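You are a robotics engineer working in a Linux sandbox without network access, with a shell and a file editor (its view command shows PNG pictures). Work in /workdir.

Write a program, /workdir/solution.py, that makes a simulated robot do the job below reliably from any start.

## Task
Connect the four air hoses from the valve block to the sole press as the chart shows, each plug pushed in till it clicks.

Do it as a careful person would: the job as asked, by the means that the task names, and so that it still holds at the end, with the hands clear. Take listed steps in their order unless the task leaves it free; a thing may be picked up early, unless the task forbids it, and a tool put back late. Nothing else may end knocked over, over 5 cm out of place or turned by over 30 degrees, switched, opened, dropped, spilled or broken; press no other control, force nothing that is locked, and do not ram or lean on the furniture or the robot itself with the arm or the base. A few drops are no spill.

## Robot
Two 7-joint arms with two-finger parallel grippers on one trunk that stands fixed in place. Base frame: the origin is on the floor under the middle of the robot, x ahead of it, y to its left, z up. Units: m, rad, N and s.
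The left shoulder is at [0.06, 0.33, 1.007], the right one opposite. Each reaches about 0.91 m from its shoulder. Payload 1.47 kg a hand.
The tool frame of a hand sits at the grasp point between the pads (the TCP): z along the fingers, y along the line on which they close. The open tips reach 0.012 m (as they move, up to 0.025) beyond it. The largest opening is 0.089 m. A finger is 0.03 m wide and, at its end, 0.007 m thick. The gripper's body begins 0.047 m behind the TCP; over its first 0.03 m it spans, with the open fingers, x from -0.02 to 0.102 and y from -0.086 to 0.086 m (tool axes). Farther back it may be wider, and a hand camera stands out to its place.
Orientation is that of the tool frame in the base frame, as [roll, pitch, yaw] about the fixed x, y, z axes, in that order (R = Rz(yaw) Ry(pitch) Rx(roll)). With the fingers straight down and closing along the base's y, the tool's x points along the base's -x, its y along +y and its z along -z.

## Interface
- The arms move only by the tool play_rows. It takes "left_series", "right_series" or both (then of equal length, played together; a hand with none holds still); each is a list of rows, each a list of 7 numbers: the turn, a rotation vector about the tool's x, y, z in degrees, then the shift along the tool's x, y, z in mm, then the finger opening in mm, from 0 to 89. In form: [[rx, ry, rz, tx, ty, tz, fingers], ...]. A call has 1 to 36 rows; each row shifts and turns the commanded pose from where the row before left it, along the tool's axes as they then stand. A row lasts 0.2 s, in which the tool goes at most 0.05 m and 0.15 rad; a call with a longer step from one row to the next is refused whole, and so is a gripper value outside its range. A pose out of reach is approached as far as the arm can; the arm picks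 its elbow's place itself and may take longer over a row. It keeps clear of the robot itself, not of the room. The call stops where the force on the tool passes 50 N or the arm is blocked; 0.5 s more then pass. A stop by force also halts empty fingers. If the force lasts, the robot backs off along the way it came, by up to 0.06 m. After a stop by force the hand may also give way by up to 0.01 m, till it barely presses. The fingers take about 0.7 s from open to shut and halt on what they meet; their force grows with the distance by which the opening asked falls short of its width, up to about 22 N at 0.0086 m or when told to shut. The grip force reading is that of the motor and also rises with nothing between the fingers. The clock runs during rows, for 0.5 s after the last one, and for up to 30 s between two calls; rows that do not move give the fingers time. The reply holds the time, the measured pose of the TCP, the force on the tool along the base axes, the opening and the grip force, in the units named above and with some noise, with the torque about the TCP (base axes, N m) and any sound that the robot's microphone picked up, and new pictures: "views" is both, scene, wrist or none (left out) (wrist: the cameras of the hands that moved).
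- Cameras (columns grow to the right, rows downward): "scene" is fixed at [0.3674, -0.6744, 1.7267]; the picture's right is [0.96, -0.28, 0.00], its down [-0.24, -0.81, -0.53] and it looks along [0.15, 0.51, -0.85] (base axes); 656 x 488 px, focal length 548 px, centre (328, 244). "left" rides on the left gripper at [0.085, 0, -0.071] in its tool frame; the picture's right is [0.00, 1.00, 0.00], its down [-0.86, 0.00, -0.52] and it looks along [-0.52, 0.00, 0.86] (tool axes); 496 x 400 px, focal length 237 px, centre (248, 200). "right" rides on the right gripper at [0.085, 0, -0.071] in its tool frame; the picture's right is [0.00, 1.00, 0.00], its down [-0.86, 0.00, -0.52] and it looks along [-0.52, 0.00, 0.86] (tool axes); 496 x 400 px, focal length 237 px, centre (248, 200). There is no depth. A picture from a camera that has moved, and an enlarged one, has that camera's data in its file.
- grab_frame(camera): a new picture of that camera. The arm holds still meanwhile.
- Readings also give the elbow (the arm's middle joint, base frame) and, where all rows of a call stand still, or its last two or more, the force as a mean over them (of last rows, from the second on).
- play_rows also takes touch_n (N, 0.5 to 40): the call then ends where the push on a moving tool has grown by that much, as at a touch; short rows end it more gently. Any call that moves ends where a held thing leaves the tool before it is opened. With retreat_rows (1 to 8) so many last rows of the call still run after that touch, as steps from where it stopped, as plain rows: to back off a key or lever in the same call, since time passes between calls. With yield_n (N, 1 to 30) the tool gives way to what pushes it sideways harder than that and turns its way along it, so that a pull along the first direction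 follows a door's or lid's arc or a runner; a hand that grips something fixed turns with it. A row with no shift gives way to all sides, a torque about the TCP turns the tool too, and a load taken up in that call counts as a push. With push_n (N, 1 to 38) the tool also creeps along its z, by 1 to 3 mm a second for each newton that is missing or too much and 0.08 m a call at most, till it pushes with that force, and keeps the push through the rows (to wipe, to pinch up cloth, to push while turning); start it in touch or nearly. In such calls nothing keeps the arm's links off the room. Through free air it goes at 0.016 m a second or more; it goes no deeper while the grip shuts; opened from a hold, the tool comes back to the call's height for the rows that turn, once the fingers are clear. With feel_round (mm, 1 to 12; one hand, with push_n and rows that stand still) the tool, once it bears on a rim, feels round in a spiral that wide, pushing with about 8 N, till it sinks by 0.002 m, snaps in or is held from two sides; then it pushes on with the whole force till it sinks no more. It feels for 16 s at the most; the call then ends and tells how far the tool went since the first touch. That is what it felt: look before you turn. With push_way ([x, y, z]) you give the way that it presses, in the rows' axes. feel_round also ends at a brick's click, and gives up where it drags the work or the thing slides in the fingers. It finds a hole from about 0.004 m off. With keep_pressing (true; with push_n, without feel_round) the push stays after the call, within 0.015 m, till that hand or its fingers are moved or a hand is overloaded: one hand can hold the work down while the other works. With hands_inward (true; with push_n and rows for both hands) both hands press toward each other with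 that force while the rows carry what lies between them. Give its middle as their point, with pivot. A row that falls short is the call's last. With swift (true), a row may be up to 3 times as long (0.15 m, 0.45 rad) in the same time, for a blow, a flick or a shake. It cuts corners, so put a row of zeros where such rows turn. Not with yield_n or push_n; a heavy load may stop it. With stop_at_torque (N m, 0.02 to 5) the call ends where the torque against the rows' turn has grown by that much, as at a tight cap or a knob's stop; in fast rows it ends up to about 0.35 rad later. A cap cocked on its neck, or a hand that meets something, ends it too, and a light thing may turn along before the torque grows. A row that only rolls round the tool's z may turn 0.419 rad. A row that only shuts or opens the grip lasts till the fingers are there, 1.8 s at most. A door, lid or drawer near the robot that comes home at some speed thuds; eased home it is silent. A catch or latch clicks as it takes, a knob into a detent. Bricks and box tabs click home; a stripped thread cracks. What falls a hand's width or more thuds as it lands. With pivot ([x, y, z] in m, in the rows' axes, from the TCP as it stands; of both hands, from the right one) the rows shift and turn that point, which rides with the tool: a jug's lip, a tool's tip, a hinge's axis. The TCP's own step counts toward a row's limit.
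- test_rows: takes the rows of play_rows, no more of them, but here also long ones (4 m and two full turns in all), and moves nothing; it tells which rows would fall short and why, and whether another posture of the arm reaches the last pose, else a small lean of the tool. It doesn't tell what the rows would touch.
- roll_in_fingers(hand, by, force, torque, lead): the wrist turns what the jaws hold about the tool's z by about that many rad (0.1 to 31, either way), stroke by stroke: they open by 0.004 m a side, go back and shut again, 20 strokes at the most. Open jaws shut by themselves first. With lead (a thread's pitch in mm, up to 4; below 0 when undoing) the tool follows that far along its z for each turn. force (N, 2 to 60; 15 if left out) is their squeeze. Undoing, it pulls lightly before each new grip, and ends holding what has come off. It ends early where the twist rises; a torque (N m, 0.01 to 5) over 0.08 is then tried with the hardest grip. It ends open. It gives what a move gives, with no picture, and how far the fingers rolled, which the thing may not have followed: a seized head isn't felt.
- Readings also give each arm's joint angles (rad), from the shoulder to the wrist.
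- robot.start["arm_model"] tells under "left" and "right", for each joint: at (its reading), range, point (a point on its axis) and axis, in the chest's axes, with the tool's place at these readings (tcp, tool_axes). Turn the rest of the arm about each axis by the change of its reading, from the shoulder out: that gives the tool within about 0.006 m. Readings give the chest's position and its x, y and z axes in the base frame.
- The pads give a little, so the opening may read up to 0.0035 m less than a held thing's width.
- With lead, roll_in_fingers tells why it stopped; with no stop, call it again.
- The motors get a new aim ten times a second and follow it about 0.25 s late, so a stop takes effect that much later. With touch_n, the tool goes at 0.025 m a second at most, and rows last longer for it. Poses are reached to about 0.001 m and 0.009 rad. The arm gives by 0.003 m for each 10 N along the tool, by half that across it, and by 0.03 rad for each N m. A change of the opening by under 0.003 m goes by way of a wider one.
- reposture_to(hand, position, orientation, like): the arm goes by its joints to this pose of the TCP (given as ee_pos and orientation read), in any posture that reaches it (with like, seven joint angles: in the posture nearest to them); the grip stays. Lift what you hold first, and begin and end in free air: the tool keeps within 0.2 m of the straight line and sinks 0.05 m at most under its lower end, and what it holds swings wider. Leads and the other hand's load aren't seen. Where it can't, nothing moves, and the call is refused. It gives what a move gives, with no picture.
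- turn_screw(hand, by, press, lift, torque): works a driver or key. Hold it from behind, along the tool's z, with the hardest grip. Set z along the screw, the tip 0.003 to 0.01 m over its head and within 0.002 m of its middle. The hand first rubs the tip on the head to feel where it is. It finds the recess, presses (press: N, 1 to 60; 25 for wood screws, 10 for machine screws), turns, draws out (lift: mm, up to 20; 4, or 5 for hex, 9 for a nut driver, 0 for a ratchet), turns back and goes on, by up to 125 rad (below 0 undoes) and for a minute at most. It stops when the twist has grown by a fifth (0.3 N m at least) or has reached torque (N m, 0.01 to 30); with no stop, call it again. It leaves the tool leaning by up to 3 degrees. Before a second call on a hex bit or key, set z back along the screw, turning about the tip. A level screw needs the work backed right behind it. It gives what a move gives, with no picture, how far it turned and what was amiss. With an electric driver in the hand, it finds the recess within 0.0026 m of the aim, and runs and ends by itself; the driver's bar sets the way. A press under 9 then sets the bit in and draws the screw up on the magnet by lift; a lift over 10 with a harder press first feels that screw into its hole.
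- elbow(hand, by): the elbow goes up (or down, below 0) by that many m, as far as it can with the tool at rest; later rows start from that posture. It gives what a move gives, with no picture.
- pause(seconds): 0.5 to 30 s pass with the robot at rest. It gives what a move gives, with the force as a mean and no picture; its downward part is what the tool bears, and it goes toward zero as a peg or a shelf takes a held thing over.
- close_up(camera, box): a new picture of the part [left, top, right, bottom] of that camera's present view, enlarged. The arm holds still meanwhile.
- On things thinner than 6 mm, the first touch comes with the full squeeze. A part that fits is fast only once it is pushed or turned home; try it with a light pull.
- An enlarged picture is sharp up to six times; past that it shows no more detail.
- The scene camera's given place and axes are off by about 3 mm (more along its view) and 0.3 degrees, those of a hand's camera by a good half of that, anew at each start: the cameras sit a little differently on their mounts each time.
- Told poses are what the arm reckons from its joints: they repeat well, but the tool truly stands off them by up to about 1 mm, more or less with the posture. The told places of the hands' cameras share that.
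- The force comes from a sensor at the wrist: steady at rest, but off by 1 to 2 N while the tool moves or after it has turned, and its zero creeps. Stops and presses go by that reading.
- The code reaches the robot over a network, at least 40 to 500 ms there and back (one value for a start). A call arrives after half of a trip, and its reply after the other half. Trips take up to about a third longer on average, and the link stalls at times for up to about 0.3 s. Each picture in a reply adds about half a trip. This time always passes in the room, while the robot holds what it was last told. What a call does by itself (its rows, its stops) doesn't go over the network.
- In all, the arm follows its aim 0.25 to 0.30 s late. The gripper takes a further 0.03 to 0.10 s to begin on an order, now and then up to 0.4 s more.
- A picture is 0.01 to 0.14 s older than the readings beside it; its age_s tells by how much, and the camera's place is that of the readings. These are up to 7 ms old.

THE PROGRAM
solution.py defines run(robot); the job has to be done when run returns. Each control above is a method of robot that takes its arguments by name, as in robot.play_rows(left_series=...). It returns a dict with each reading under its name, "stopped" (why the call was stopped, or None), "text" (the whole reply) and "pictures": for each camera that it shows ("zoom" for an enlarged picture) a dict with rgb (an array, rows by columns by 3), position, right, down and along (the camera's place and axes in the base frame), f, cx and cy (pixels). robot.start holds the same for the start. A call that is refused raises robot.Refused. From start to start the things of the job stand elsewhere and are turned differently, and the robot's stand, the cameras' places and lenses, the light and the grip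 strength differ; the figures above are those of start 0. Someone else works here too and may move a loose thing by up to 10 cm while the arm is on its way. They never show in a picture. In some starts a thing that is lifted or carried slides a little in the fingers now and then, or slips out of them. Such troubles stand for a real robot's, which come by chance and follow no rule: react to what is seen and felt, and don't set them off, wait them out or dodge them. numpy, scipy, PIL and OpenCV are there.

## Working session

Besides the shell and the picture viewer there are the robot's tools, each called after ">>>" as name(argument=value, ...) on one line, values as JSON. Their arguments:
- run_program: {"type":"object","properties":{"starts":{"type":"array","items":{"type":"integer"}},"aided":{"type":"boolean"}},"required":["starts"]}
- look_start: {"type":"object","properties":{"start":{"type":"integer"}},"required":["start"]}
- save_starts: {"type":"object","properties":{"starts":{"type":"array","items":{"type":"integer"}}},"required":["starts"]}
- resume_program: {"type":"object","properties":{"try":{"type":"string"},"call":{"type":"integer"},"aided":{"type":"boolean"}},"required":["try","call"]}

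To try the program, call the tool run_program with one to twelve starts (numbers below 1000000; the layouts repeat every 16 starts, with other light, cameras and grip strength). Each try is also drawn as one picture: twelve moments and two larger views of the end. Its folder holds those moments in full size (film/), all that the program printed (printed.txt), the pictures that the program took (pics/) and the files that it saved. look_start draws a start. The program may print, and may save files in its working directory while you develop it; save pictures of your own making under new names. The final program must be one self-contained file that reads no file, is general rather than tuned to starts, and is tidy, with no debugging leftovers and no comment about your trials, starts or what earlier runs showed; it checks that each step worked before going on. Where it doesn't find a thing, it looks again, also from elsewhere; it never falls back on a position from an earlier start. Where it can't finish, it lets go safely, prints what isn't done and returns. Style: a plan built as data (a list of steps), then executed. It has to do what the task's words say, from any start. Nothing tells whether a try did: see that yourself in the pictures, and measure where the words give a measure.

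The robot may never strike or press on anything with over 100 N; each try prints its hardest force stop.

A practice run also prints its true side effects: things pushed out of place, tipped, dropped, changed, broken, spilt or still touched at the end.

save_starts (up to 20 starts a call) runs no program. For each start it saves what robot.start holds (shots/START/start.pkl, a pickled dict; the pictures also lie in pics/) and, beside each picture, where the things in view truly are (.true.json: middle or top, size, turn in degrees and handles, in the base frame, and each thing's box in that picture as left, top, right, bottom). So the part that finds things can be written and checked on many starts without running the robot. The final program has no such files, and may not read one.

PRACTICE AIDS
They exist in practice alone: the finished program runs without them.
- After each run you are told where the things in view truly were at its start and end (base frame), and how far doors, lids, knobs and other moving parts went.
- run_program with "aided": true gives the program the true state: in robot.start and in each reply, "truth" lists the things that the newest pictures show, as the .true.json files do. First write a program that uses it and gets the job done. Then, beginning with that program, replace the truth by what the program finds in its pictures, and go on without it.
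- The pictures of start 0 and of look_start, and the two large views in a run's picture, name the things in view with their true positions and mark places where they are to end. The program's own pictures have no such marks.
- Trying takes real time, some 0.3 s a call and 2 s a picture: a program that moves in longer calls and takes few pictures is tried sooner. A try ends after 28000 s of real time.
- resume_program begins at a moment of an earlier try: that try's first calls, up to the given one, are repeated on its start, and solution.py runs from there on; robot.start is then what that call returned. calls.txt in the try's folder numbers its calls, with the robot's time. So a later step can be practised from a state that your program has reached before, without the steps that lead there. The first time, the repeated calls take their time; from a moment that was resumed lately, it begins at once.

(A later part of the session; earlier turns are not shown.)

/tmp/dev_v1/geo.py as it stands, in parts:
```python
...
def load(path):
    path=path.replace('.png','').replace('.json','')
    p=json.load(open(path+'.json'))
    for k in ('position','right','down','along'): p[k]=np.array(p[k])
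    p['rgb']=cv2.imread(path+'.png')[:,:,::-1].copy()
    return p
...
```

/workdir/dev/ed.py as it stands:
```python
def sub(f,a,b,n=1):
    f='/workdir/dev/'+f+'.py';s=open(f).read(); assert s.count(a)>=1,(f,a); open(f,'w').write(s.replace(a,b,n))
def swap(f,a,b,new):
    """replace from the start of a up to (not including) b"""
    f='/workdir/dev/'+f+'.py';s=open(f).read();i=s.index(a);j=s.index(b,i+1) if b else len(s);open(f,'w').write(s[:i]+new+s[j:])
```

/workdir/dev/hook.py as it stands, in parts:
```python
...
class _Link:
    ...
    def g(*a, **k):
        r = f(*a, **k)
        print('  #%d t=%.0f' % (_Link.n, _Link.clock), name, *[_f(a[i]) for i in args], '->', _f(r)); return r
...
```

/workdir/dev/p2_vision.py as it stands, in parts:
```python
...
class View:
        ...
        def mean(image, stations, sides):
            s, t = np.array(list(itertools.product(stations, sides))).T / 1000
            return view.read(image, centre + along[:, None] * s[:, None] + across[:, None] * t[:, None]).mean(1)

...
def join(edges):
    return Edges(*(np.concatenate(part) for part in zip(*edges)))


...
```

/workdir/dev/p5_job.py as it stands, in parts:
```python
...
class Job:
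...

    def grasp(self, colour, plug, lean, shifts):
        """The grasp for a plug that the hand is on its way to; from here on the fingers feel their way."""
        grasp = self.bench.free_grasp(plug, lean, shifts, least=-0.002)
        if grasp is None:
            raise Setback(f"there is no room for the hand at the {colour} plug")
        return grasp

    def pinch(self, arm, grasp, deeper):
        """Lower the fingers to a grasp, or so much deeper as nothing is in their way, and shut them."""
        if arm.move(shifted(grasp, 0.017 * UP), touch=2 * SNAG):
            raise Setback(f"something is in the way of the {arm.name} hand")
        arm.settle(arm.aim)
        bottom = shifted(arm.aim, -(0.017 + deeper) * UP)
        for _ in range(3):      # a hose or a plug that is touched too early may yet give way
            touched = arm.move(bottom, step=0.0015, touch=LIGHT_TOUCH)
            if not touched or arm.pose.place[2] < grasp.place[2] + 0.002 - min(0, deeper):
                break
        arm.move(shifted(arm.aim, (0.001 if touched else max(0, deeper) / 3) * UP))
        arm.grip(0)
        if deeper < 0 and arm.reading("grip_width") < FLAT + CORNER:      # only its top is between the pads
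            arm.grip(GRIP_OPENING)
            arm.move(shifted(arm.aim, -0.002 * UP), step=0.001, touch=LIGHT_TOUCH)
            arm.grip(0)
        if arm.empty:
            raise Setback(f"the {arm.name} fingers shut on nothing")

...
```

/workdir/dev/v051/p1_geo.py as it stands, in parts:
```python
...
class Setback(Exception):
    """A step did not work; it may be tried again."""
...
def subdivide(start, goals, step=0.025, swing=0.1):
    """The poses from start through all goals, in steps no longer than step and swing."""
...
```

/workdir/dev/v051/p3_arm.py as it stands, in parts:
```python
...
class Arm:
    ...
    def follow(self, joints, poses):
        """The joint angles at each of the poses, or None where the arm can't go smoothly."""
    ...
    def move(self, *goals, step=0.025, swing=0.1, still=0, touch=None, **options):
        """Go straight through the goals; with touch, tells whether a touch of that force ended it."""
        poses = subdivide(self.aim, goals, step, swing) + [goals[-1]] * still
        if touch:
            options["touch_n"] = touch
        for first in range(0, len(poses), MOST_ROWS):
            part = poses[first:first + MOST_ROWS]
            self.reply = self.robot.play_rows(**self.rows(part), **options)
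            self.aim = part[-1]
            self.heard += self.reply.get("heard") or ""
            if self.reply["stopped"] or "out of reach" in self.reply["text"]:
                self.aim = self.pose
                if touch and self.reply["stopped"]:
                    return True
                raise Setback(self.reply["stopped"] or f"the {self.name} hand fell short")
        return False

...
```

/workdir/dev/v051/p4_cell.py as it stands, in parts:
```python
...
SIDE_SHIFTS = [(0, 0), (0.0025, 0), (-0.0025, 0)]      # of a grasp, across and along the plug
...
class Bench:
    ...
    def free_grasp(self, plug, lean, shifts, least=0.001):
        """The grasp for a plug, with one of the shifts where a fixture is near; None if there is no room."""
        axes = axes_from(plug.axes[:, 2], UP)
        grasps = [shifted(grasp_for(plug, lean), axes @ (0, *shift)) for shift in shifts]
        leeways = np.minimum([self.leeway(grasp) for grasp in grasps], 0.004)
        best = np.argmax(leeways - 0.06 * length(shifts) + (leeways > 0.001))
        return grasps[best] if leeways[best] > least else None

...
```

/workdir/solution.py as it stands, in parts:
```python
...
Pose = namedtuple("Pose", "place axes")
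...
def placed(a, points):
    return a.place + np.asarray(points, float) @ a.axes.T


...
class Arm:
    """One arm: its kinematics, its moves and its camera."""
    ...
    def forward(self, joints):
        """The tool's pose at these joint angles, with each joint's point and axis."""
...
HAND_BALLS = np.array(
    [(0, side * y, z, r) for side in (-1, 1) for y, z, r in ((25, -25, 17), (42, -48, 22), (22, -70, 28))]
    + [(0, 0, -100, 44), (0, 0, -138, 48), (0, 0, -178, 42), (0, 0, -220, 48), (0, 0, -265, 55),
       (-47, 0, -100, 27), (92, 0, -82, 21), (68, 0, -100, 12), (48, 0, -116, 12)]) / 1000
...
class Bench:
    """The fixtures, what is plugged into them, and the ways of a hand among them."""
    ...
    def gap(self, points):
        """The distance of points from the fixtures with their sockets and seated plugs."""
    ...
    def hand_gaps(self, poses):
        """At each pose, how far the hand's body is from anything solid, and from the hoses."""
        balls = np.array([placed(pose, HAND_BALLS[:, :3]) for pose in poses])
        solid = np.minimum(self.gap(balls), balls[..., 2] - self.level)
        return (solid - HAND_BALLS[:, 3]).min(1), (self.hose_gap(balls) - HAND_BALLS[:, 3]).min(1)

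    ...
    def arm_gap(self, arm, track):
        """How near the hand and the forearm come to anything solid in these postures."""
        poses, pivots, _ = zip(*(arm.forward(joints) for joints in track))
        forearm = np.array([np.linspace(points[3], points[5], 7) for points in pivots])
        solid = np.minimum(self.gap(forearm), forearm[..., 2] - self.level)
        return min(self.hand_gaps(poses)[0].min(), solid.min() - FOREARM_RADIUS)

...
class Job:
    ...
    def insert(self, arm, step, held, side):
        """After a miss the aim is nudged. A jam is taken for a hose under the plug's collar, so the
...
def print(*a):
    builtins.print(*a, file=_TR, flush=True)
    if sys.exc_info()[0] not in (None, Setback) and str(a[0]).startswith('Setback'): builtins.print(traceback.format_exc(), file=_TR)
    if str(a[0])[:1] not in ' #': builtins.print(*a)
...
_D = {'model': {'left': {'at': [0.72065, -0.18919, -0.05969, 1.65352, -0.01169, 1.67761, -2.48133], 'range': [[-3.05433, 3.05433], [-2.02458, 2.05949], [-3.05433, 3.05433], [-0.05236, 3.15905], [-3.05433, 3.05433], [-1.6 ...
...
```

```bash
cd /workdir; grep -v supports runs/055_start126/trace.txt | cut -c1-190 | head -90
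```

```text
  #3 t=809 measure_plug red -> P([ 0.5642 -0.1172  0.7711] z=[-0.278 -0.862 -0.423] room 1.000)
  #4 t=812 find_plugs red -> [P([ 0.5642 -0.1172  0.7711] z=[-0.278 -0.862 -0.423] room 1.000)]
  #4 t=812 strokes -> [R(right c-0.0 l0 s0), R(left c-0.0 l0 s0), R(right c-0.0 l0 s0), R(left c-0.0 l0 s0)]
      aim-pose [ 0.  -0.3 -0.3] pos [ 0.5689 -0.1186  0.9332] F [-2.   0.8  2.1] w 0.0 17.2
      aim-pose [-0.5 -0.5 -0. ] pos [ 0.5694 -0.1184  0.8179] F [ 0.36 -0.56  0.8 ] w 0.0 17.1
      aim-pose [-0.8 -0.4 -2.1] pos [ 0.5697 -0.1185  0.797 ] F [-0.1  0.6  2.8] w 0.0 17.3
      aim-pose [-1.2 -0.3 -2.2] pos [ 0.5678 -0.1177  0.7959] F [0.4 0.1 3.6] w 0.0 16.8
      aim-pose [-1.7  0.3 -3.1] pos [ 0.5659 -0.1175  0.7958] F [ 1.  -1.   3.9] w 0.0 17.1
      aim-pose [-2.5  0.4 -2.8] pos [ 0.5644 -0.1167  0.7947] F [ 0.7 -0.9  3.7] w 0.0 17.1
      aim-pose [-2.1  0.4 -3.1] pos [ 0.5616 -0.1159  0.794 ] F [ 0.9 -1.5  4.7] w 0.0 17.2
      aim-pose [-2.9  0.7 -3.5] pos [ 0.5601 -0.1153  0.7938] F [ 0.8 -1.6  6.1] w 0.0 17.2
      aim-pose [-3.   1.  -3.7] pos [ 0.5578 -0.1148  0.7938] F [ 1.3 -1.9  6.1] w 0.0 16.8
      aim-pose [-3.6  1.1 -4.1] pos [ 0.5561 -0.114   0.794 ] F [ 1.4 -2.   5. ] w 0.0 17.4
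      aim-pose [-3.6  0.7 -4.5] pos [ 0.5537 -0.1128  0.7938] F [ 2.  -1.9  6.1] w 0.0 14.9
      aim-pose [-3.9  0.6 -4.9] pos [ 0.5517 -0.1118  0.794 ] F [ 2.4 -1.5  6.2] w 0.0 15.1
      aim-pose [-5.   1.4 -5. ] pos [ 0.5504 -0.1118  0.7939] F [ 3.  -2.6  7.7] w 0.0 14.6
      aim-pose [-4.9  1.6 -5. ] pos [ 0.548  -0.1111  0.7942] F [ 2.7 -3.   7.7] w 0.0 17.2
      aim-pose [-4.3  2.  -4.8] pos [ 0.545  -0.1106  0.7943] F [ 2.  -2.4  8.4] w 0.0 16.7
      aim-pose [-1.7  1.9 -1. ] pos [ 0.5401 -0.1097  0.791 ] F [ 0.8 -2.2  2.8] w 0.0 17.1
      aim-pose [-2.2  1.8 -0.9] pos [ 0.5382 -0.1087  0.7897] F [ 1.3 -2.5  3. ] w 0.0 16.8
      aim-pose [-2.8  1.8 -1.4] pos [ 0.5365 -0.1079  0.789 ] F [ 1.6 -2.9  3.1] w 0.0 17.2
      aim-pose [-3.7  1.9 -1.6] pos [ 0.535  -0.1071  0.7881] F [ 2.  -2.8  3.8] w 0.0 16.7
      aim-pose [-1.3  0.3  0.3] pos [ 0.5326 -0.1055  0.8062] F [0.2 0.  0. ] w 0.0 16.7
  #25 t=849 rake -> True
      aim-pose [-1.4 -0.7 -0.1] pos [ 0.5327 -0.1045  0.8066] F [ 0.53  0.13 -0.18] w 0.0237 0.1
   #26 grip right 0.024 [ 0.5327 -0.1045  0.8066] w 0.0237 0.1 q [ 0.41  0.4   0.04  2.02 -0.02  0.73 -2.33]
      aim-pose [-0.6  0.3 -0.1] pos [ 0.5319 -0.1055  1.0202] F [-0.3 -0.4  0.5] w 0.0239 0.1
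      aim-pose [-0.5  0.4  0.4] pos [ 0.5318 -0.1056  1.0197] F [-0.29 -0.33  0.27] w 0.0888 0.0
#29 t=865 STEP ('red', 'HEEL', '2')
  #36 t=865 find_plugs red -> []
#36 t=865 STEP ('red', 'HEEL', '2')
  #46 t=877 measure_plug red -> P([ 0.5402 -0.1006  0.74  ] z=[-0.486 -0.762 -0.428] room 1.000)
  #47 t=881 find_plugs red -> [P([ 0.5402 -0.1006  0.74  ] z=[-0.486 -0.762 -0.428] room 1.000)]
  #47 t=881 best_routes -> []
  #47 t=881 plug_in -> False
  #47 t=881 tow -> False
  #50 t=881 rests -> [P([ 0.4391 -0.0305  0.7472] z=[-0.279 -0.96  -0.   ]), P([ 0.4291 -0.0305  0.7472] z=[-0.295 -0.956 -0.   ]), P([ 0.4391 -0.0105  0.7472] z=[-0.313 -0.95  -0.   ])]
  #50 t=881 removals -> []
  #50 t=881 lay_aside -> False
  #53 t=881 rests -> [P([ 0.4391 -0.0305  0.7472] z=[-0.279 -0.96  -0.   ]), P([ 0.4291 -0.0305  0.7472] z=[-0.295 -0.956 -0.   ]), P([ 0.4391 -0.0105  0.7472] z=[-0.313 -0.95  -0.   ])]
  #53 t=881 removals -> [R(right c1.2 l-50 s0), R(right c1.5 l-50 s0), R(right c1.8 l-50 s0), R(right c1.9 l-50 s0)]
  #56 t=891 measure_plug red -> P([ 0.5374 -0.0996  0.7497] z=[-0.47  -0.777 -0.419] room 1.000)
  #58 t=894 measure_plug red -> P([ 0.5372 -0.1005  0.7577] z=[-0.421 -0.677 -0.604] room 1.000)
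   #63 play_rows stopped in row 14 (right hand): the arm was blocked (forearm on something outside); the commanded pose is now the measured one  []
   #64 play_rows stopped in row 5 (right hand): the arm was blocked (forearm on something outside); the commanded pose is now the measured one  []
   #65 play_rows stopped in row 13 (right hand): the arm was blocked (forearm on something outside); the commanded pose is now the measured one  []
   #67 grip right 0 [ 0.546  -0.0915  0.8134] w 0.0036 20.7 q [ 0.06  0.96 -0.    2.18 -0.95 -1.36 -0.  ]
   #68 play_rows stopped in row 15 (right hand): the force on the tool changed by as much as was asked; the commanded pose now lies on the row's line, as far along as the tool got  []
   #69 play_rows stopped in row 8 (right hand): the force on the tool changed by as much as was asked; the commanded pose now lies on the row's line, as far along as the tool got  []
  #69 t=922 lay_down -> None
  #69 t=922 lay_aside -> True
   #70 grip right 0.024 [ 0.4903 -0.0378  0.8265] w 0.0237 0.5 q [ 0.19  0.52 -0.02  2.27 -1.35 -0.71  0.46]
#73 t=940 STEP ('red', 'HEEL', '2')
  #97 t=975 find_plugs red -> []
  #104 t=987 rests -> [P([0.499  0.0896 0.7472] z=[-0.532 -0.847 -0.   ]), P([0.4989 0.1296 0.7472] z=[-0.952 -0.308 -0.   ]), P([0.489  0.0896 0.7472] z=[-0.567 -0.824 -0.   ])]
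  #104 t=987 removals -> [R(right c-0.8 l-88 s0), R(left c-0.8 l88 s0), R(left c-0.8 l-88 s0), R(right c-0.7 l-70 s0)]
   #113 grip right 0 [0.6005 0.0398 0.9178] w 0.0036 20.8 q [ 0.55  0.68  0.06  1.22 -0.01  1.22 -0.96]
   #114 play_rows stopped in row 2 (right hand): the force on the tool changed by as much as was asked; the commanded pose now lies on the row's line, as far along as the tool got  []
  #115 t=1024 lay_down -> None
  #115 t=1024 draw_out -> True
   #116 grip right 0.024 [0.6006 0.04   0.8822] w 0.0237 0.1 q [ 0.55  0.7   0.07  1.3  -0.02  1.12 -0.95]
#119 t=1038 STEP ('red', 'HEEL', '2')
  #142 t=1073 find_plugs red -> []
  #142 t=1073 tow -> False
  #149 t=1085 rests -> [P([ 0.4591 -0.0305  0.7472] z=[-0.248 -0.969 -0.   ]), P([ 0.4391 -0.0105  0.7472] z=[-0.313 -0.95  -0.   ]), P([0.4491 0.0095 0.7472] z=[-0.336 -0.942 -0.   ])]
  #149 t=1085 removals -> [R(right c-0.2 l-50 s0), R(right c-0.1 l-88 s0), R(right c-0.1 l-70 s0), R(left c-0.1 l-50 s0)]
   #158 grip right 0 [ 0.5527 -0.0868  0.7963] w 0.0015 21.7 q [ 0.52  0.4  -0.    2.14  2.11  0.16 -2.28]
   #160 play_rows stopped in row 25 (right hand): the force on the tool changed by as much as was asked; the commanded pose now lies on the row's line, as far along as the tool got  []
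  #160 t=1128 lay_down -> None
  #160 t=1128 draw_out -> True
   #161 grip right 0.024 [ 0.4583 -0.0316  0.7706] w 0.0237 0.9 q [ 0.43  0.35  0.14  2.32  1.69  0.43 -2.36]
#164 t=1145 STEP ('red', 'HEEL', '2')
  #167 t=1149 measure_plug red -> P([ 0.4722 -0.0792  0.7542] z=[-0.71  -0.654 -0.263] room 0.010)
  #168 t=1153 find_plugs red -> [P([ 0.4722 -0.0792  0.7542] z=[-0.71  -0.654 -0.263] room 0.010)]
  #168 t=1153 plug_in -> False
  #168 t=1153 tow -> False
  #171 t=1153 rests -> [P([ 0.4391 -0.0305  0.7472] z=[-0.279 -0.96  -0.   ]), P([ 0.4491 -0.0305  0.7472] z=[-0.263 -0.965 -0.   ]), P([ 0.4591 -0.0305  0.7472] z=[-0.248 -0.969 -0.   ])]
  #171 t=1153 removals -> [R(right c-1.1 l-88 s0), R(left c-1.1 l88 s0), R(left c-1.1 l-88 s0), R(left c-0.9 l70 s0)]
  #174 t=1160 measure_plug red -> P([ 0.4723 -0.0783  0.7571] z=[-0.696 -0.645 -0.315] room 0.009)
  #176 t=1163 measure_plug red -> P([ 0.4718 -0.0785  0.7544] z=[-0.691 -0.633 -0.349] room 0.009)
   #180 play_rows stopped in row 15 (right hand): the force on the tool changed by as much as was asked; the commanded pose now lies on the row's line, as far along as the tool got  []
   #182 grip right 0 [ 0.467  -0.083   0.7732] w 0.0144 20.7 q [ 0.3   0.3   0.31  2.51  0.56 -0.04 -0.74]
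   #184 play_rows stopped in row 25 (right hand): the force on the tool changed by as much as was asked; the commanded pose now lies on the row's line, as far along as the tool got  []
  #184 t=1188 lay_down -> None
  #184 t=1188 lay_aside -> True
   #185 grip right 0.024 [ 0.4394 -0.0297  0.7686] w 0.0239 0.7 q [ 0.66  0.36  0.01  2.22  0.03  0.52 -0.64]
   #186 play_rows None HEARD thud []
#188 t=1205 STEP ('red', 'HEEL', '2')
  #191 t=1209 measure_plug red -> P([ 0.4816 -0.0693  0.7554] z=[-0.67 -0.66 -0.34] room 1.000)
  #192 t=1213 find_plugs red -> [P([ 0.4816 -0.0693  0.7554] z=[-0.67 -0.66 -0.34] room 1.000)]
```

```bash
cd /workdir; grep -c "blocked" runs/*/trace.txt | grep -v ":0"; grep -h "blocked" runs/*/trace.txt | sed 's/.*the arm was blocked//' | cut -c1-60 | sort | uniq -c; cat > /tmp/t.py <<'E'
import sys,pickle,numpy as np
sys.path.insert(0,'/workdir')
import os; os.chdir('/tmp')
import solution as S
np.set_printoptions(precision=3,suppress=True)
st=pickle.load(open('/workdir/shots/126/start.pkl','rb'))
class R: start=st
a=S.Arm(R,'right')
q=np.array([ 0.06 , 0.96 ,-0.  ,  2.18 ,-0.95 ,-1.36 ,-0.  ])
p,piv,h=a.forward(q)
import builtins
builtins.print(p,piv)
b=S.Bench(*(S.Pose(*map(np.array, p)) for p in S._D['fix'])); b.plugged=S._D['plugged']
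builtins.print(b.level,b.arm_gap(a,[q]),b.hand_gaps([p]), b.ports, b.plugged)
balls=S.placed(p,S.HAND_BALLS[:,:3]); builtins.print(np.c_[balls,b.gap(balls)-S.HAND_BALLS[:,3]])
E
python /tmp/t.py; ls runs/055_start126/film runs/055_start126/pics | head -40; sed -n 430,440p runs/055_start126/calls.txt
```

```text
runs/040_start20012/trace.txt:2
runs/055_start126/trace.txt:3
      3  (forearm on something outside); the commanded pose is now t
      2  (hand on something outside); the commanded pose is now the 
Pose(place=array([ 0.544, -0.091,  0.813]), axes=array([[ 0.11 ,  0.847,  0.52 ],
       [ 0.177, -0.532,  0.828],
       [ 0.978,  0.001, -0.208]])) [[ 0.06  -0.33   1.007]
 [ 0.06  -0.33   1.007]
 [ 0.299 -0.316  1.175]
 [ 0.33  -0.314  1.132]
 [ 0.407 -0.309  0.79 ]
 [ 0.407 -0.309  0.79 ]
 [ 0.466 -0.215  0.844]]
0.7401092580524922 -0.01528581518663058 (array([0.021]), array([0.013])) {'1': array([0.604, 0.19 , 0.796]), '2': array([0.604, 0.14 , 0.796]), '3': array([0.604, 0.09 , 0.796]), '4': array([0.604, 0.04 , 0.796]), 'INNER': array([ 0.749, -0.24 ,  0.812]), 'OUTER': array([ 0.569, -0.24 ,  0.812]), 'HEEL': array([ 0.659, -0.067,  0.812]), 'TOE': array([ 0.664, -0.383,  0.812])} {'OUTER': 'yellow', '4': 'yellow', 'TOE': 'blue', '3': 'blue', '2': 'red'}
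[[ 0.51  -0.099  0.818  0.056]
 [ 0.484 -0.109  0.823  0.07 ]
 [ 0.489 -0.137  0.827  0.064]
 [ 0.552 -0.125  0.818  0.049]
 [ 0.555 -0.153  0.823  0.049]
 [ 0.526 -0.161  0.827  0.047]
 [ 0.492 -0.174  0.834  0.042]
 [ 0.472 -0.205  0.842  0.046]
 [ 0.452 -0.239  0.85   0.067]
 [ 0.43  -0.273  0.859  0.087]
 [ 0.406 -0.311  0.868  0.115]
 [ 0.487 -0.182  0.788  0.039]
 [ 0.512 -0.143  0.92   0.105]
 [ 0.5   -0.162  0.9    0.096]
 [ 0.489 -0.179  0.884  0.086]]
runs/055_start126/film:
00_0s.png
01_37s.png
02_91s.png
03_137s.png
04_205s.png
05_290s.png
06_458s.png
07_633s.png
08_787s.png
09_922s.png
10_1141s.png
11_1319s.png

runs/055_start126/pics:
423_zoom.json
423_zoom.png
425_zoom.json
425_zoom.png
453_zoom.json
453_zoom.png
454_zoom.json
454_zoom.png
455_zoom.json
455_zoom.png
456_zoom.json
456_zoom.png
457_zoom.json
457_zoom.png
458_zoom.json
458_zoom.png
459_zoom.json
459_zoom.png
460_zoom.json
460_zoom.png
461_zoom.json
461_zoom.png
462_zoom.json
462_zoom.png
463_zoom.json
430 896.4 s play_rows
431 897.6 s play_rows
432 898.9 s play_rows
433 900.2 s play_rows
434 903.7 s play_rows
435 906.1 s play_rows
436 910.6 s play_rows
437 911.7 s play_rows
438 913.6 s play_rows
439 919.3 s play_rows
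440 921.8 s play_rows
```

```bash
cd /workdir; grep -B12 -A4 "blocked" runs/040_start20012/trace.txt | grep -v supports | cut -c1-200; grep -n "self.grasp(" dev/p5_job.py; grep -n "def subdivide" -A12 dev/p1_geo.py
```

```text
  #386 t=848 find_plugs green -> [P([0.5556 0.1812 0.7615] z=[-0.341  0.664 -0.665] room 1.000)]
  #386 t=848 best_routes -> []
  #386 t=848 plug_in -> False
  #386 t=848 rests -> [P([0.4778 0.2398 0.7474] z=[-0.239  0.971 -0.   ]), P([0.4678 0.2398 0.7474] z=[-0.247  0.969 -0.   ]), P([0.4478 0.2198 0.7474] z=[-0.28  0.96 -0.  ])]
  #386 t=848 removals -> []
  #386 t=848 lay_aside -> False
  #386 t=848 rests -> [P([0.4778 0.2398 0.7474] z=[-0.239  0.971 -0.   ]), P([0.4678 0.2398 0.7474] z=[-0.247  0.969 -0.   ]), P([0.4478 0.2198 0.7474] z=[-0.28  0.96 -0.  ])]
  #386 t=848 removals -> [R(left c1.6 l-50 s0), R(left c1.9 l-50 s0), R(left c2.1 l-50 s0), R(left c2.2 l-50 s0)]
  #389 t=854 measure_plug green -> P([0.5558 0.181  0.7617] z=[-0.318  0.67  -0.67 ] room 1.000)
  #391 t=857 measure_plug green -> P([0.5557 0.1813 0.7616] z=[-0.318  0.67  -0.671] room 1.000)
   #392 play_rows stopped in row 2 (left hand): the arm was blocked (hand on something outside); the commanded pose is now the measured one  []
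Setback: stopped in row 2 (left hand): the arm was blocked (hand on something outside); the commanded pose is now the measured one.
#395 t=876 STEP ('green', '1', 'INNER')
  #398 t=879 measure_plug green -> P([0.556  0.1835 0.7608] z=[-0.313  0.68  -0.663] room 1.000)
  #399 t=883 find_plugs green -> [P([0.556  0.1835 0.7608] z=[-0.313  0.68  -0.663] room 1.000)]
275:            grasp = self.grasp(colour, plug, route.lean, shifts)
359:            self.pinch(route.arm, self.grasp(step.colour, plug, route.lean, shifts), deeper)
414:                grasp, route.arm.opening = self.grasp(step.colour, handle, route.lean, SIDE_SHIFTS), GRIP_OPENING
507:        self.pinch(arm, self.grasp(step.colour, plug, route.lean, SIDE_SHIFTS), 0.006 if lies_flat else 0.003)
127:def subdivide(start, goals, step=0.025, swing=0.1):
128-    """The poses from start through all goals, in steps no longer than step and swing."""
129-    poses = []
130-    for goal in goals:
131-        count = 1 + int(max(length(goal.place - start.place) / step,
132-                            length(turn_vector(start.axes.T @ goal.axes)) / swing))
133-        poses += [between(start, goal, (i + 1) / count) for i in range(count)]
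134-        start = goal
135-    return poses
136-
137-
138-def nearest(poses, pose):
139-    """The index of the one among the poses that is most like this one."""
```

```bash
cd /workdir; python - <<'E'
import sys; sys.path.insert(0,'dev')
from ed import *
swap('p5_job','    def grasp(self, colour, plug, lean, shifts):','    def pinch(','''    def grasp(self, colour, plug, route, shifts):
        """The grasp for a plug that the hand is on its way to; from here on the fingers feel their way."""
        arm, grasp = route.arm, self.bench.free_grasp(plug, route.lean, shifts, least=-0.002)
        track = grasp and arm.follow(arm.joints, subdivide(arm.aim, [grasp], 0.04))
        if not grasp or track and self.bench.arm_gap(arm, track[-1:]) < -0.008:
            raise Setback(f"there is no room for the hand at the {colour} plug")
        return grasp

''')
sub('p5_job','self.grasp(colour, plug, route.lean, shifts)','self.grasp(colour, plug, route, shifts)')
sub('p5_job','self.grasp(step.colour, plug, route.lean, shifts)','self.grasp(step.colour, plug, route, shifts)')
sub('p5_job','self.grasp(step.colour, handle, route.lean, SIDE_SHIFTS)','self.grasp(step.colour, handle, route, SIDE_SHIFTS)')
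sub('p5_job','self.grasp(step.colour, plug, route.lean, SIDE_SHIFTS)','self.grasp(step.colour, plug, route, SIDE_SHIFTS)')
sub('p3_arm','''                if touch and self.reply["stopped"]:
''','''                if touch and self.reply["stopped"] and "blocked" not in self.reply["stopped"]:
''')
sub('p4_cell','''        return grasps[best] if leeways[best] > least else None''','''        return grasps[best] if leeways[best] > least and grasps[best].axes[2, 2] < -0.3 else None''')
sub('p4_cell','''"""The grasp for a plug, with one of the shifts where a fixture is near; None if there is no room."""''','''"""The grasp for a plug from above, with one of the shifts where a fixture is near, or None."""''')
E
grep -n "self.grasp(" dev/p5_job.py; bash dev/build.sh hook; cat > /tmp/light.py <<'E'
import pickle,glob,numpy as np,cv2,os
for d in sorted(glob.glob('/workdir/shots/*'),key=lambda d:int(os.path.basename(d))):
    n=int(os.path.basename(d))
    if n<5000 and n not in (93,126): continue
    st=pickle.load(open(d+'/start.pkl','rb')); out=[]
    for c in('left','right','scene'):
        im=st['pictures'][c]['rgb'].astype(float); g=im.mean(2); m=g>np.percentile(g,55)
        col=np.median(im[m],0); sat=(im.max(2)>250).mean()
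        noise=np.median(np.abs(g-cv2.medianBlur(g.astype(np.float32),3))[m])
        out.append('%s %3d r%.2f b%.2f s%.2f n%.1f'%(c[0],col[1],col[0]/col[1],col[2]/col[1],sat,noise))
    print(n,n%16,' | '.join(out))
E
python /tmp/light.py
```

```text
275:            grasp = self.grasp(colour, plug, route, shifts)
360:            self.pinch(route.arm, self.grasp(step.colour, plug, route, shifts), deeper)
415:                grasp, route.arm.opening = self.grasp(step.colour, handle, route, SIDE_SHIFTS), GRIP_OPENING
508:        self.pinch(arm, self.grasp(step.colour, plug, route, SIDE_SHIFTS), 0.006 if lies_flat else 0.003)
1824 solution.py
93 13 l 179 r0.95 b1.02 s0.00 n0.7 | r 165 r0.98 b1.04 s0.00 n0.7 | s 175 r0.95 b1.04 s0.02 n0.7
126 14 l 151 r0.93 b0.98 s0.00 n0.7 | r 173 r0.96 b1.01 s0.00 n0.7 | s 151 r0.99 b0.95 s0.00 n0.7
5000 8 l 197 r0.95 b0.98 s0.03 n0.3 | r 206 r1.00 b0.99 s0.03 n1.0 | s 199 r1.01 b0.95 s0.04 n0.7
5001 9 l 177 r0.99 b0.98 s0.01 n0.3 | r 154 r0.99 b0.99 s0.00 n0.3 | s 167 r0.99 b0.99 s0.00 n0.3
5002 10 l 187 r1.01 b0.99 s0.02 n0.3 | r 191 r1.03 b1.02 s0.02 n0.3 | s 169 r0.99 b0.98 s0.00 n0.3
5003 11 l 153 r1.01 b0.97 s0.00 n0.7 | r 163 r0.98 b1.00 s0.00 n0.3 | s 162 r0.98 b1.00 s0.00 n0.3
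5004 12 l 151 r0.96 b0.96 s0.00 n0.3 | r 187 r0.99 b0.97 s0.02 n0.3 | s 171 r1.06 b0.91 s0.01 n0.3
5005 13 l 197 r0.94 b1.00 s0.06 n1.0 | r 158 r0.93 b1.03 s0.00 n0.3 | s 145 r0.99 b0.99 s0.00 n0.3
5006 14 l 171 r1.01 b0.99 s0.00 n1.0 | r 132 r1.08 b0.96 s0.00 n1.0 | s 248 r1.00 b0.97 s0.22 n0.7
5007 15 l 152 r0.97 b0.95 s0.00 n0.3 | r 165 r0.99 b1.00 s0.01 n0.3 | s 149 r0.97 b1.01 s0.00 n1.0
5008 0 l 178 r0.98 b0.97 s0.01 n0.3 | r 173 r1.02 b0.97 s0.01 n0.7 | s 153 r0.97 b0.99 s0.00 n0.7
5009 1 l 186 r0.94 b1.02 s0.01 n0.3 | r 177 r0.98 b0.99 s0.00 n0.3 | s 195 r0.97 b0.99 s0.01 n0.3
5010 2 l 184 r0.95 b1.01 s0.03 n0.7 | r 177 r0.95 b1.14 s0.05 n0.7 | s 161 r0.97 b1.01 s0.00 n0.3
5011 3 l 190 r0.99 b0.94 s0.05 n0.3 | r 155 r0.97 b0.99 s0.01 n0.3 | s 157 r0.93 b1.00 s0.00 n1.0
5012 4 l 185 r0.99 b0.99 s0.02 n0.3 | r 170 r0.96 b1.01 s0.00 n0.3 | s 157 r0.97 b0.99 s0.00 n0.3
5013 5 l 130 r0.97 b0.99 s0.00 n0.3 | r 159 r1.01 b0.97 s0.00 n0.3 | s 152 r0.99 b1.03 s0.02 n0.7
5014 6 l 186 r0.95 b1.01 s0.01 n0.3 | r 170 r1.02 b1.01 s0.00 n0.7 | s 165 r1.01 b0.96 s0.01 n1.0
5015 7 l 205 r0.93 b1.03 s0.05 n0.3 | r 191 r1.01 b1.02 s0.00 n0.7 | s 204 r0.99 b1.02 s0.01 n0.7
5016 8 l 196 r1.01 b0.97 s0.02 n0.3 | r 197 r0.99 b0.96 s0.02 n0.3 | s 188 r1.03 b0.97 s0.02 n0.7
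5017 9 l 181 r0.98 b0.99 s0.00 n1.0 | r 197 r0.94 b1.05 s0.03 n0.3 | s 154 r0.95 b1.06 s0.00 n1.0
5018 10 l 172 r1.03 b0.93 s0.00 n0.7 | r 163 r0.99 b1.00 s0.00 n0.3 | s 168 r0.98 b0.96 s0.00 n1.0
5019 11 l 186 r1.01 b1.01 s0.03 n0.7 | r 204 r0.96 b1.07 s0.02 n0.3 | s 195 r0.97 b1.05 s0.06 n0.7
20012 12 l 179 r0.96 b0.93 s0.01 n0.3 | r 161 r0.98 b0.98 s0.01 n0.7 | s 165 r0.98 b0.96 s0.00 n1.0
999998 14 l 167 r0.94 b0.99 s0.01 n0.7 | r 181 r0.97 b1.00 s0.01 n0.7 | s 173 r0.99 b1.01 s0.00 n0.7
```

>>> save_starts(starts=[99,5020,5021,5022,5023,5024,5025,5026,5027,5028,5029,5030,5031,5032,5033,5034,5035,5036,5037,5038])

```text
shots/99: start.pkl, pics/000_scene.true.json, pics/000_right.true.json, pics/000_left.true.json
shots/5020: start.pkl, pics/000_scene.true.json, pics/000_right.true.json, pics/000_left.true.json
shots/5021: start.pkl, pics/000_scene.true.json, pics/000_right.true.json, pics/000_left.true.json
shots/5022: start.pkl, pics/000_scene.true.json, pics/000_right.true.json, pics/000_left.true.json
shots/5023: start.pkl, pics/000_scene.true.json, pics/000_right.true.json, pics/000_left.true.json
shots/5024: start.pkl, pics/000_scene.true.json, pics/000_right.true.json, pics/000_left.true.json
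shots/5025: start.pkl, pics/000_scene.true.json, pics/000_right.true.json, pics/000_left.true.json
shots/5026: start.pkl, pics/000_scene.true.json, pics/000_right.true.json, pics/000_left.true.json
shots/5027: start.pkl, pics/000_scene.true.json, pics/000_right.true.json, pics/000_left.true.json
shots/5028: start.pkl, pics/000_scene.true.json, pics/000_right.true.json, pics/000_left.true.json
shots/5029: start.pkl, pics/000_scene.true.json, pics/000_right.true.json, pics/000_left.true.json
shots/5030: start.pkl, pics/000_scene.true.json, pics/000_right.true.json, pics/000_left.true.json
shots/5031: start.pkl, pics/000_scene.true.json, pics/000_right.true.json, pics/000_left.true.json
shots/5032: start.pkl, pics/000_scene.true.json, pics/000_right.true.json, pics/000_left.true.json
shots/5033: start.pkl, pics/000_scene.true.json, pics/000_right.true.json, pics/000_left.true.json
shots/5034: start.pkl, pics/000_scene.true.json, pics/000_right.true.json, pics/000_left.true.json
shots/5035: start.pkl, pics/000_scene.true.json, pics/000_right.true.json, pics/000_left.true.json
shots/5036: start.pkl, pics/000_scene.true.json, pics/000_right.true.json, pics/000_left.true.json
shots/5037: start.pkl, pics/000_scene.true.json, pics/000_right.true.json, pics/000_left.true.json
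shots/5038: start.pkl, pics/000_scene.true.json, pics/000_right.true.json, pics/000_left.true.json
```

>>> save_starts(starts=[5039,5040,5041,5042,5043,5044,5045,5046,5047,5048,5049,5050,5051,5052,5053,5054,5055,5056,5057,5058])

```text
shots/5039: start.pkl, pics/000_scene.true.json, pics/000_right.true.json, pics/000_left.true.json
shots/5040: start.pkl, pics/000_scene.true.json, pics/000_right.true.json, pics/000_left.true.json
shots/5041: start.pkl, pics/000_scene.true.json, pics/000_right.true.json, pics/000_left.true.json
shots/5042: start.pkl, pics/000_scene.true.json, pics/000_right.true.json, pics/000_left.true.json
shots/5043: start.pkl, pics/000_scene.true.json, pics/000_right.true.json, pics/000_left.true.json
shots/5044: start.pkl, pics/000_scene.true.json, pics/000_right.true.json, pics/000_left.true.json
shots/5045: start.pkl, pics/000_scene.true.json, pics/000_right.true.json, pics/000_left.true.json
shots/5046: start.pkl, pics/000_scene.true.json, pics/000_right.true.json, pics/000_left.true.json
shots/5047: start.pkl, pics/000_scene.true.json, pics/000_right.true.json, pics/000_left.true.json
shots/5048: start.pkl, pics/000_scene.true.json, pics/000_right.true.json, pics/000_left.true.json
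shots/5049: start.pkl, pics/000_scene.true.json, pics/000_right.true.json, pics/000_left.true.json
shots/5050: start.pkl, pics/000_scene.true.json, pics/000_right.true.json, pics/000_left.true.json
shots/5051: start.pkl, pics/000_scene.true.json, pics/000_right.true.json, pics/000_left.true.json
shots/5052: start.pkl, pics/000_scene.true.json, pics/000_right.true.json, pics/000_left.true.json
shots/5053: start.pkl, pics/000_scene.true.json, pics/000_right.true.json, pics/000_left.true.json
shots/5054: start.pkl, pics/000_scene.true.json, pics/000_right.true.json, pics/000_left.true.json
shots/5055: start.pkl, pics/000_scene.true.json, pics/000_right.true.json, pics/000_left.true.json
shots/5056: start.pkl, pics/000_scene.true.json, pics/000_right.true.json, pics/000_left.true.json
shots/5057: start.pkl, pics/000_scene.true.json, pics/000_right.true.json, pics/000_left.true.json
shots/5058: start.pkl, pics/000_scene.true.json, pics/000_right.true.json, pics/000_left.true.json
```

```bash
cd /workdir; sed -i 's/if n<5000 and n not in (93,126)/if not (5020<=n<6000 or n==99)/' /tmp/light.py; sed -i "s/for c in('left','right','scene')/for c in('left','right')/" /tmp/light.py; python /tmp/light.py
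```

```text
99 3 l 207 r0.97 b1.01 s0.04 n0.3 | r 252 r1.00 b0.98 s0.28 n0.3
5020 12 l 212 r0.98 b0.96 s0.06 n0.3 | r 218 r1.01 b0.96 s0.04 n0.7
5021 13 l 211 r0.98 b1.05 s0.06 n0.7 | r 213 r0.97 b1.01 s0.04 n0.3
5022 14 l 148 r0.99 b0.99 s0.00 n0.7 | r 173 r0.99 b1.02 s0.00 n0.3
5023 15 l 186 r1.02 b0.96 s0.03 n0.7 | r 195 r0.96 b0.96 s0.02 n0.7
5024 0 l 188 r1.01 b1.01 s0.04 n0.7 | r 179 r1.00 b0.99 s0.03 n0.3
5025 1 l 183 r1.01 b0.99 s0.01 n0.3 | r 205 r1.00 b1.02 s0.04 n0.3
5026 2 l 159 r1.01 b0.97 s0.00 n0.7 | r 192 r1.02 b0.96 s0.04 n0.3
5027 3 l 159 r0.96 b0.99 s0.01 n0.7 | r 156 r0.98 b0.96 s0.00 n0.3
5028 4 l 182 r1.01 b0.98 s0.01 n0.7 | r 180 r1.01 b0.99 s0.00 n0.3
5029 5 l 186 r0.96 b1.03 s0.03 n0.7 | r 198 r1.01 b1.02 s0.04 n0.3
5030 6 l 187 r0.98 b0.96 s0.06 n0.3 | r 173 r0.97 b0.95 s0.01 n0.3
5031 7 l 194 r0.96 b1.00 s0.05 n1.0 | r 182 r0.98 b1.01 s0.03 n1.0
5032 8 l 128 r0.95 b0.99 s0.00 n0.3 | r 157 r0.99 b1.01 s0.00 n0.3
5033 9 l 155 r0.97 b0.98 s0.00 n0.7 | r 194 r0.97 b1.01 s0.04 n0.7
5034 10 l 177 r0.98 b1.01 s0.01 n0.3 | r 171 r1.04 b0.98 s0.00 n0.3
5035 11 l 175 r1.02 b0.98 s0.00 n1.0 | r 195 r0.97 b1.00 s0.02 n0.3
5036 12 l 184 r1.03 b0.92 s0.03 n0.3 | r 187 r0.97 b0.98 s0.01 n0.3
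5037 13 l 188 r0.93 b1.01 s0.01 n1.0 | r 184 r0.96 b1.01 s0.02 n0.3
5038 14 l 180 r1.02 b0.97 s0.02 n1.0 | r 179 r0.89 b1.04 s0.02 n0.3
5039 15 l 208 r0.97 b0.97 s0.05 n0.7 | r 185 r0.96 b0.99 s0.00 n0.7
5040 0 l 171 r0.91 b1.03 s0.02 n0.7 | r 162 r0.96 b1.02 s0.00 n1.0
5041 1 l 188 r0.99 b0.99 s0.00 n0.7 | r 176 r0.98 b1.01 s0.00 n0.7
5042 2 l 164 r1.00 b0.95 s0.00 n0.3 | r 175 r0.99 b0.97 s0.00 n0.7
5043 3 l 163 r1.03 b0.94 s0.00 n0.3 | r 165 r1.04 b0.93 s0.00 n1.0
5044 4 l 182 r0.96 b1.02 s0.01 n0.7 | r 181 r1.02 b1.02 s0.00 n0.7
5045 5 l 136 r1.04 b0.97 s0.00 n0.3 | r 150 r1.03 b0.99 s0.00 n0.3
5046 6 l 187 r0.99 b1.00 s0.01 n0.3 | r 159 r0.99 b1.01 s0.00 n0.3
5047 7 l 164 r0.98 b0.99 s0.00 n0.3 | r 158 r1.01 b0.98 s0.01 n0.3
5048 8 l 197 r0.97 b1.02 s0.05 n1.0 | r 185 r0.95 b1.05 s0.01 n0.3
5049 9 l 176 r1.01 b0.99 s0.00 n0.7 | r 181 r0.99 b1.01 s0.01 n0.7
5050 10 l 157 r0.96 b0.97 s0.00 n0.7 | r 169 r0.98 b0.97 s0.00 n0.3
5051 11 l 176 r0.98 b0.94 s0.00 n0.3 | r 185 r1.03 b0.92 s0.04 n0.3
5052 12 l 176 r0.99 b0.97 s0.00 n0.3 | r 176 r0.99 b0.96 s0.00 n0.7
5053 13 l 177 r1.00 b1.01 s0.00 n1.0 | r 188 r0.99 b1.00 s0.02 n0.3
5054 14 l 172 r0.97 b1.02 s0.01 n0.3 | r 159 r0.99 b1.03 s0.00 n0.7
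5055 15 l 187 r0.98 b0.99 s0.00 n0.3 | r 154 r0.99 b0.99 s0.00 n1.0
5056 0 l 164 r1.02 b0.95 s0.00 n0.3 | r 175 r0.99 b0.95 s0.00 n0.3
5057 1 l 164 r0.97 b1.01 s0.01 n0.7 | r 172 r0.96 b0.99 s0.00 n0.3
5058 2 l 161 r0.99 b1.01 s0.01 n0.7 | r 163 r1.02 b0.99 s0.01 n0.7
```

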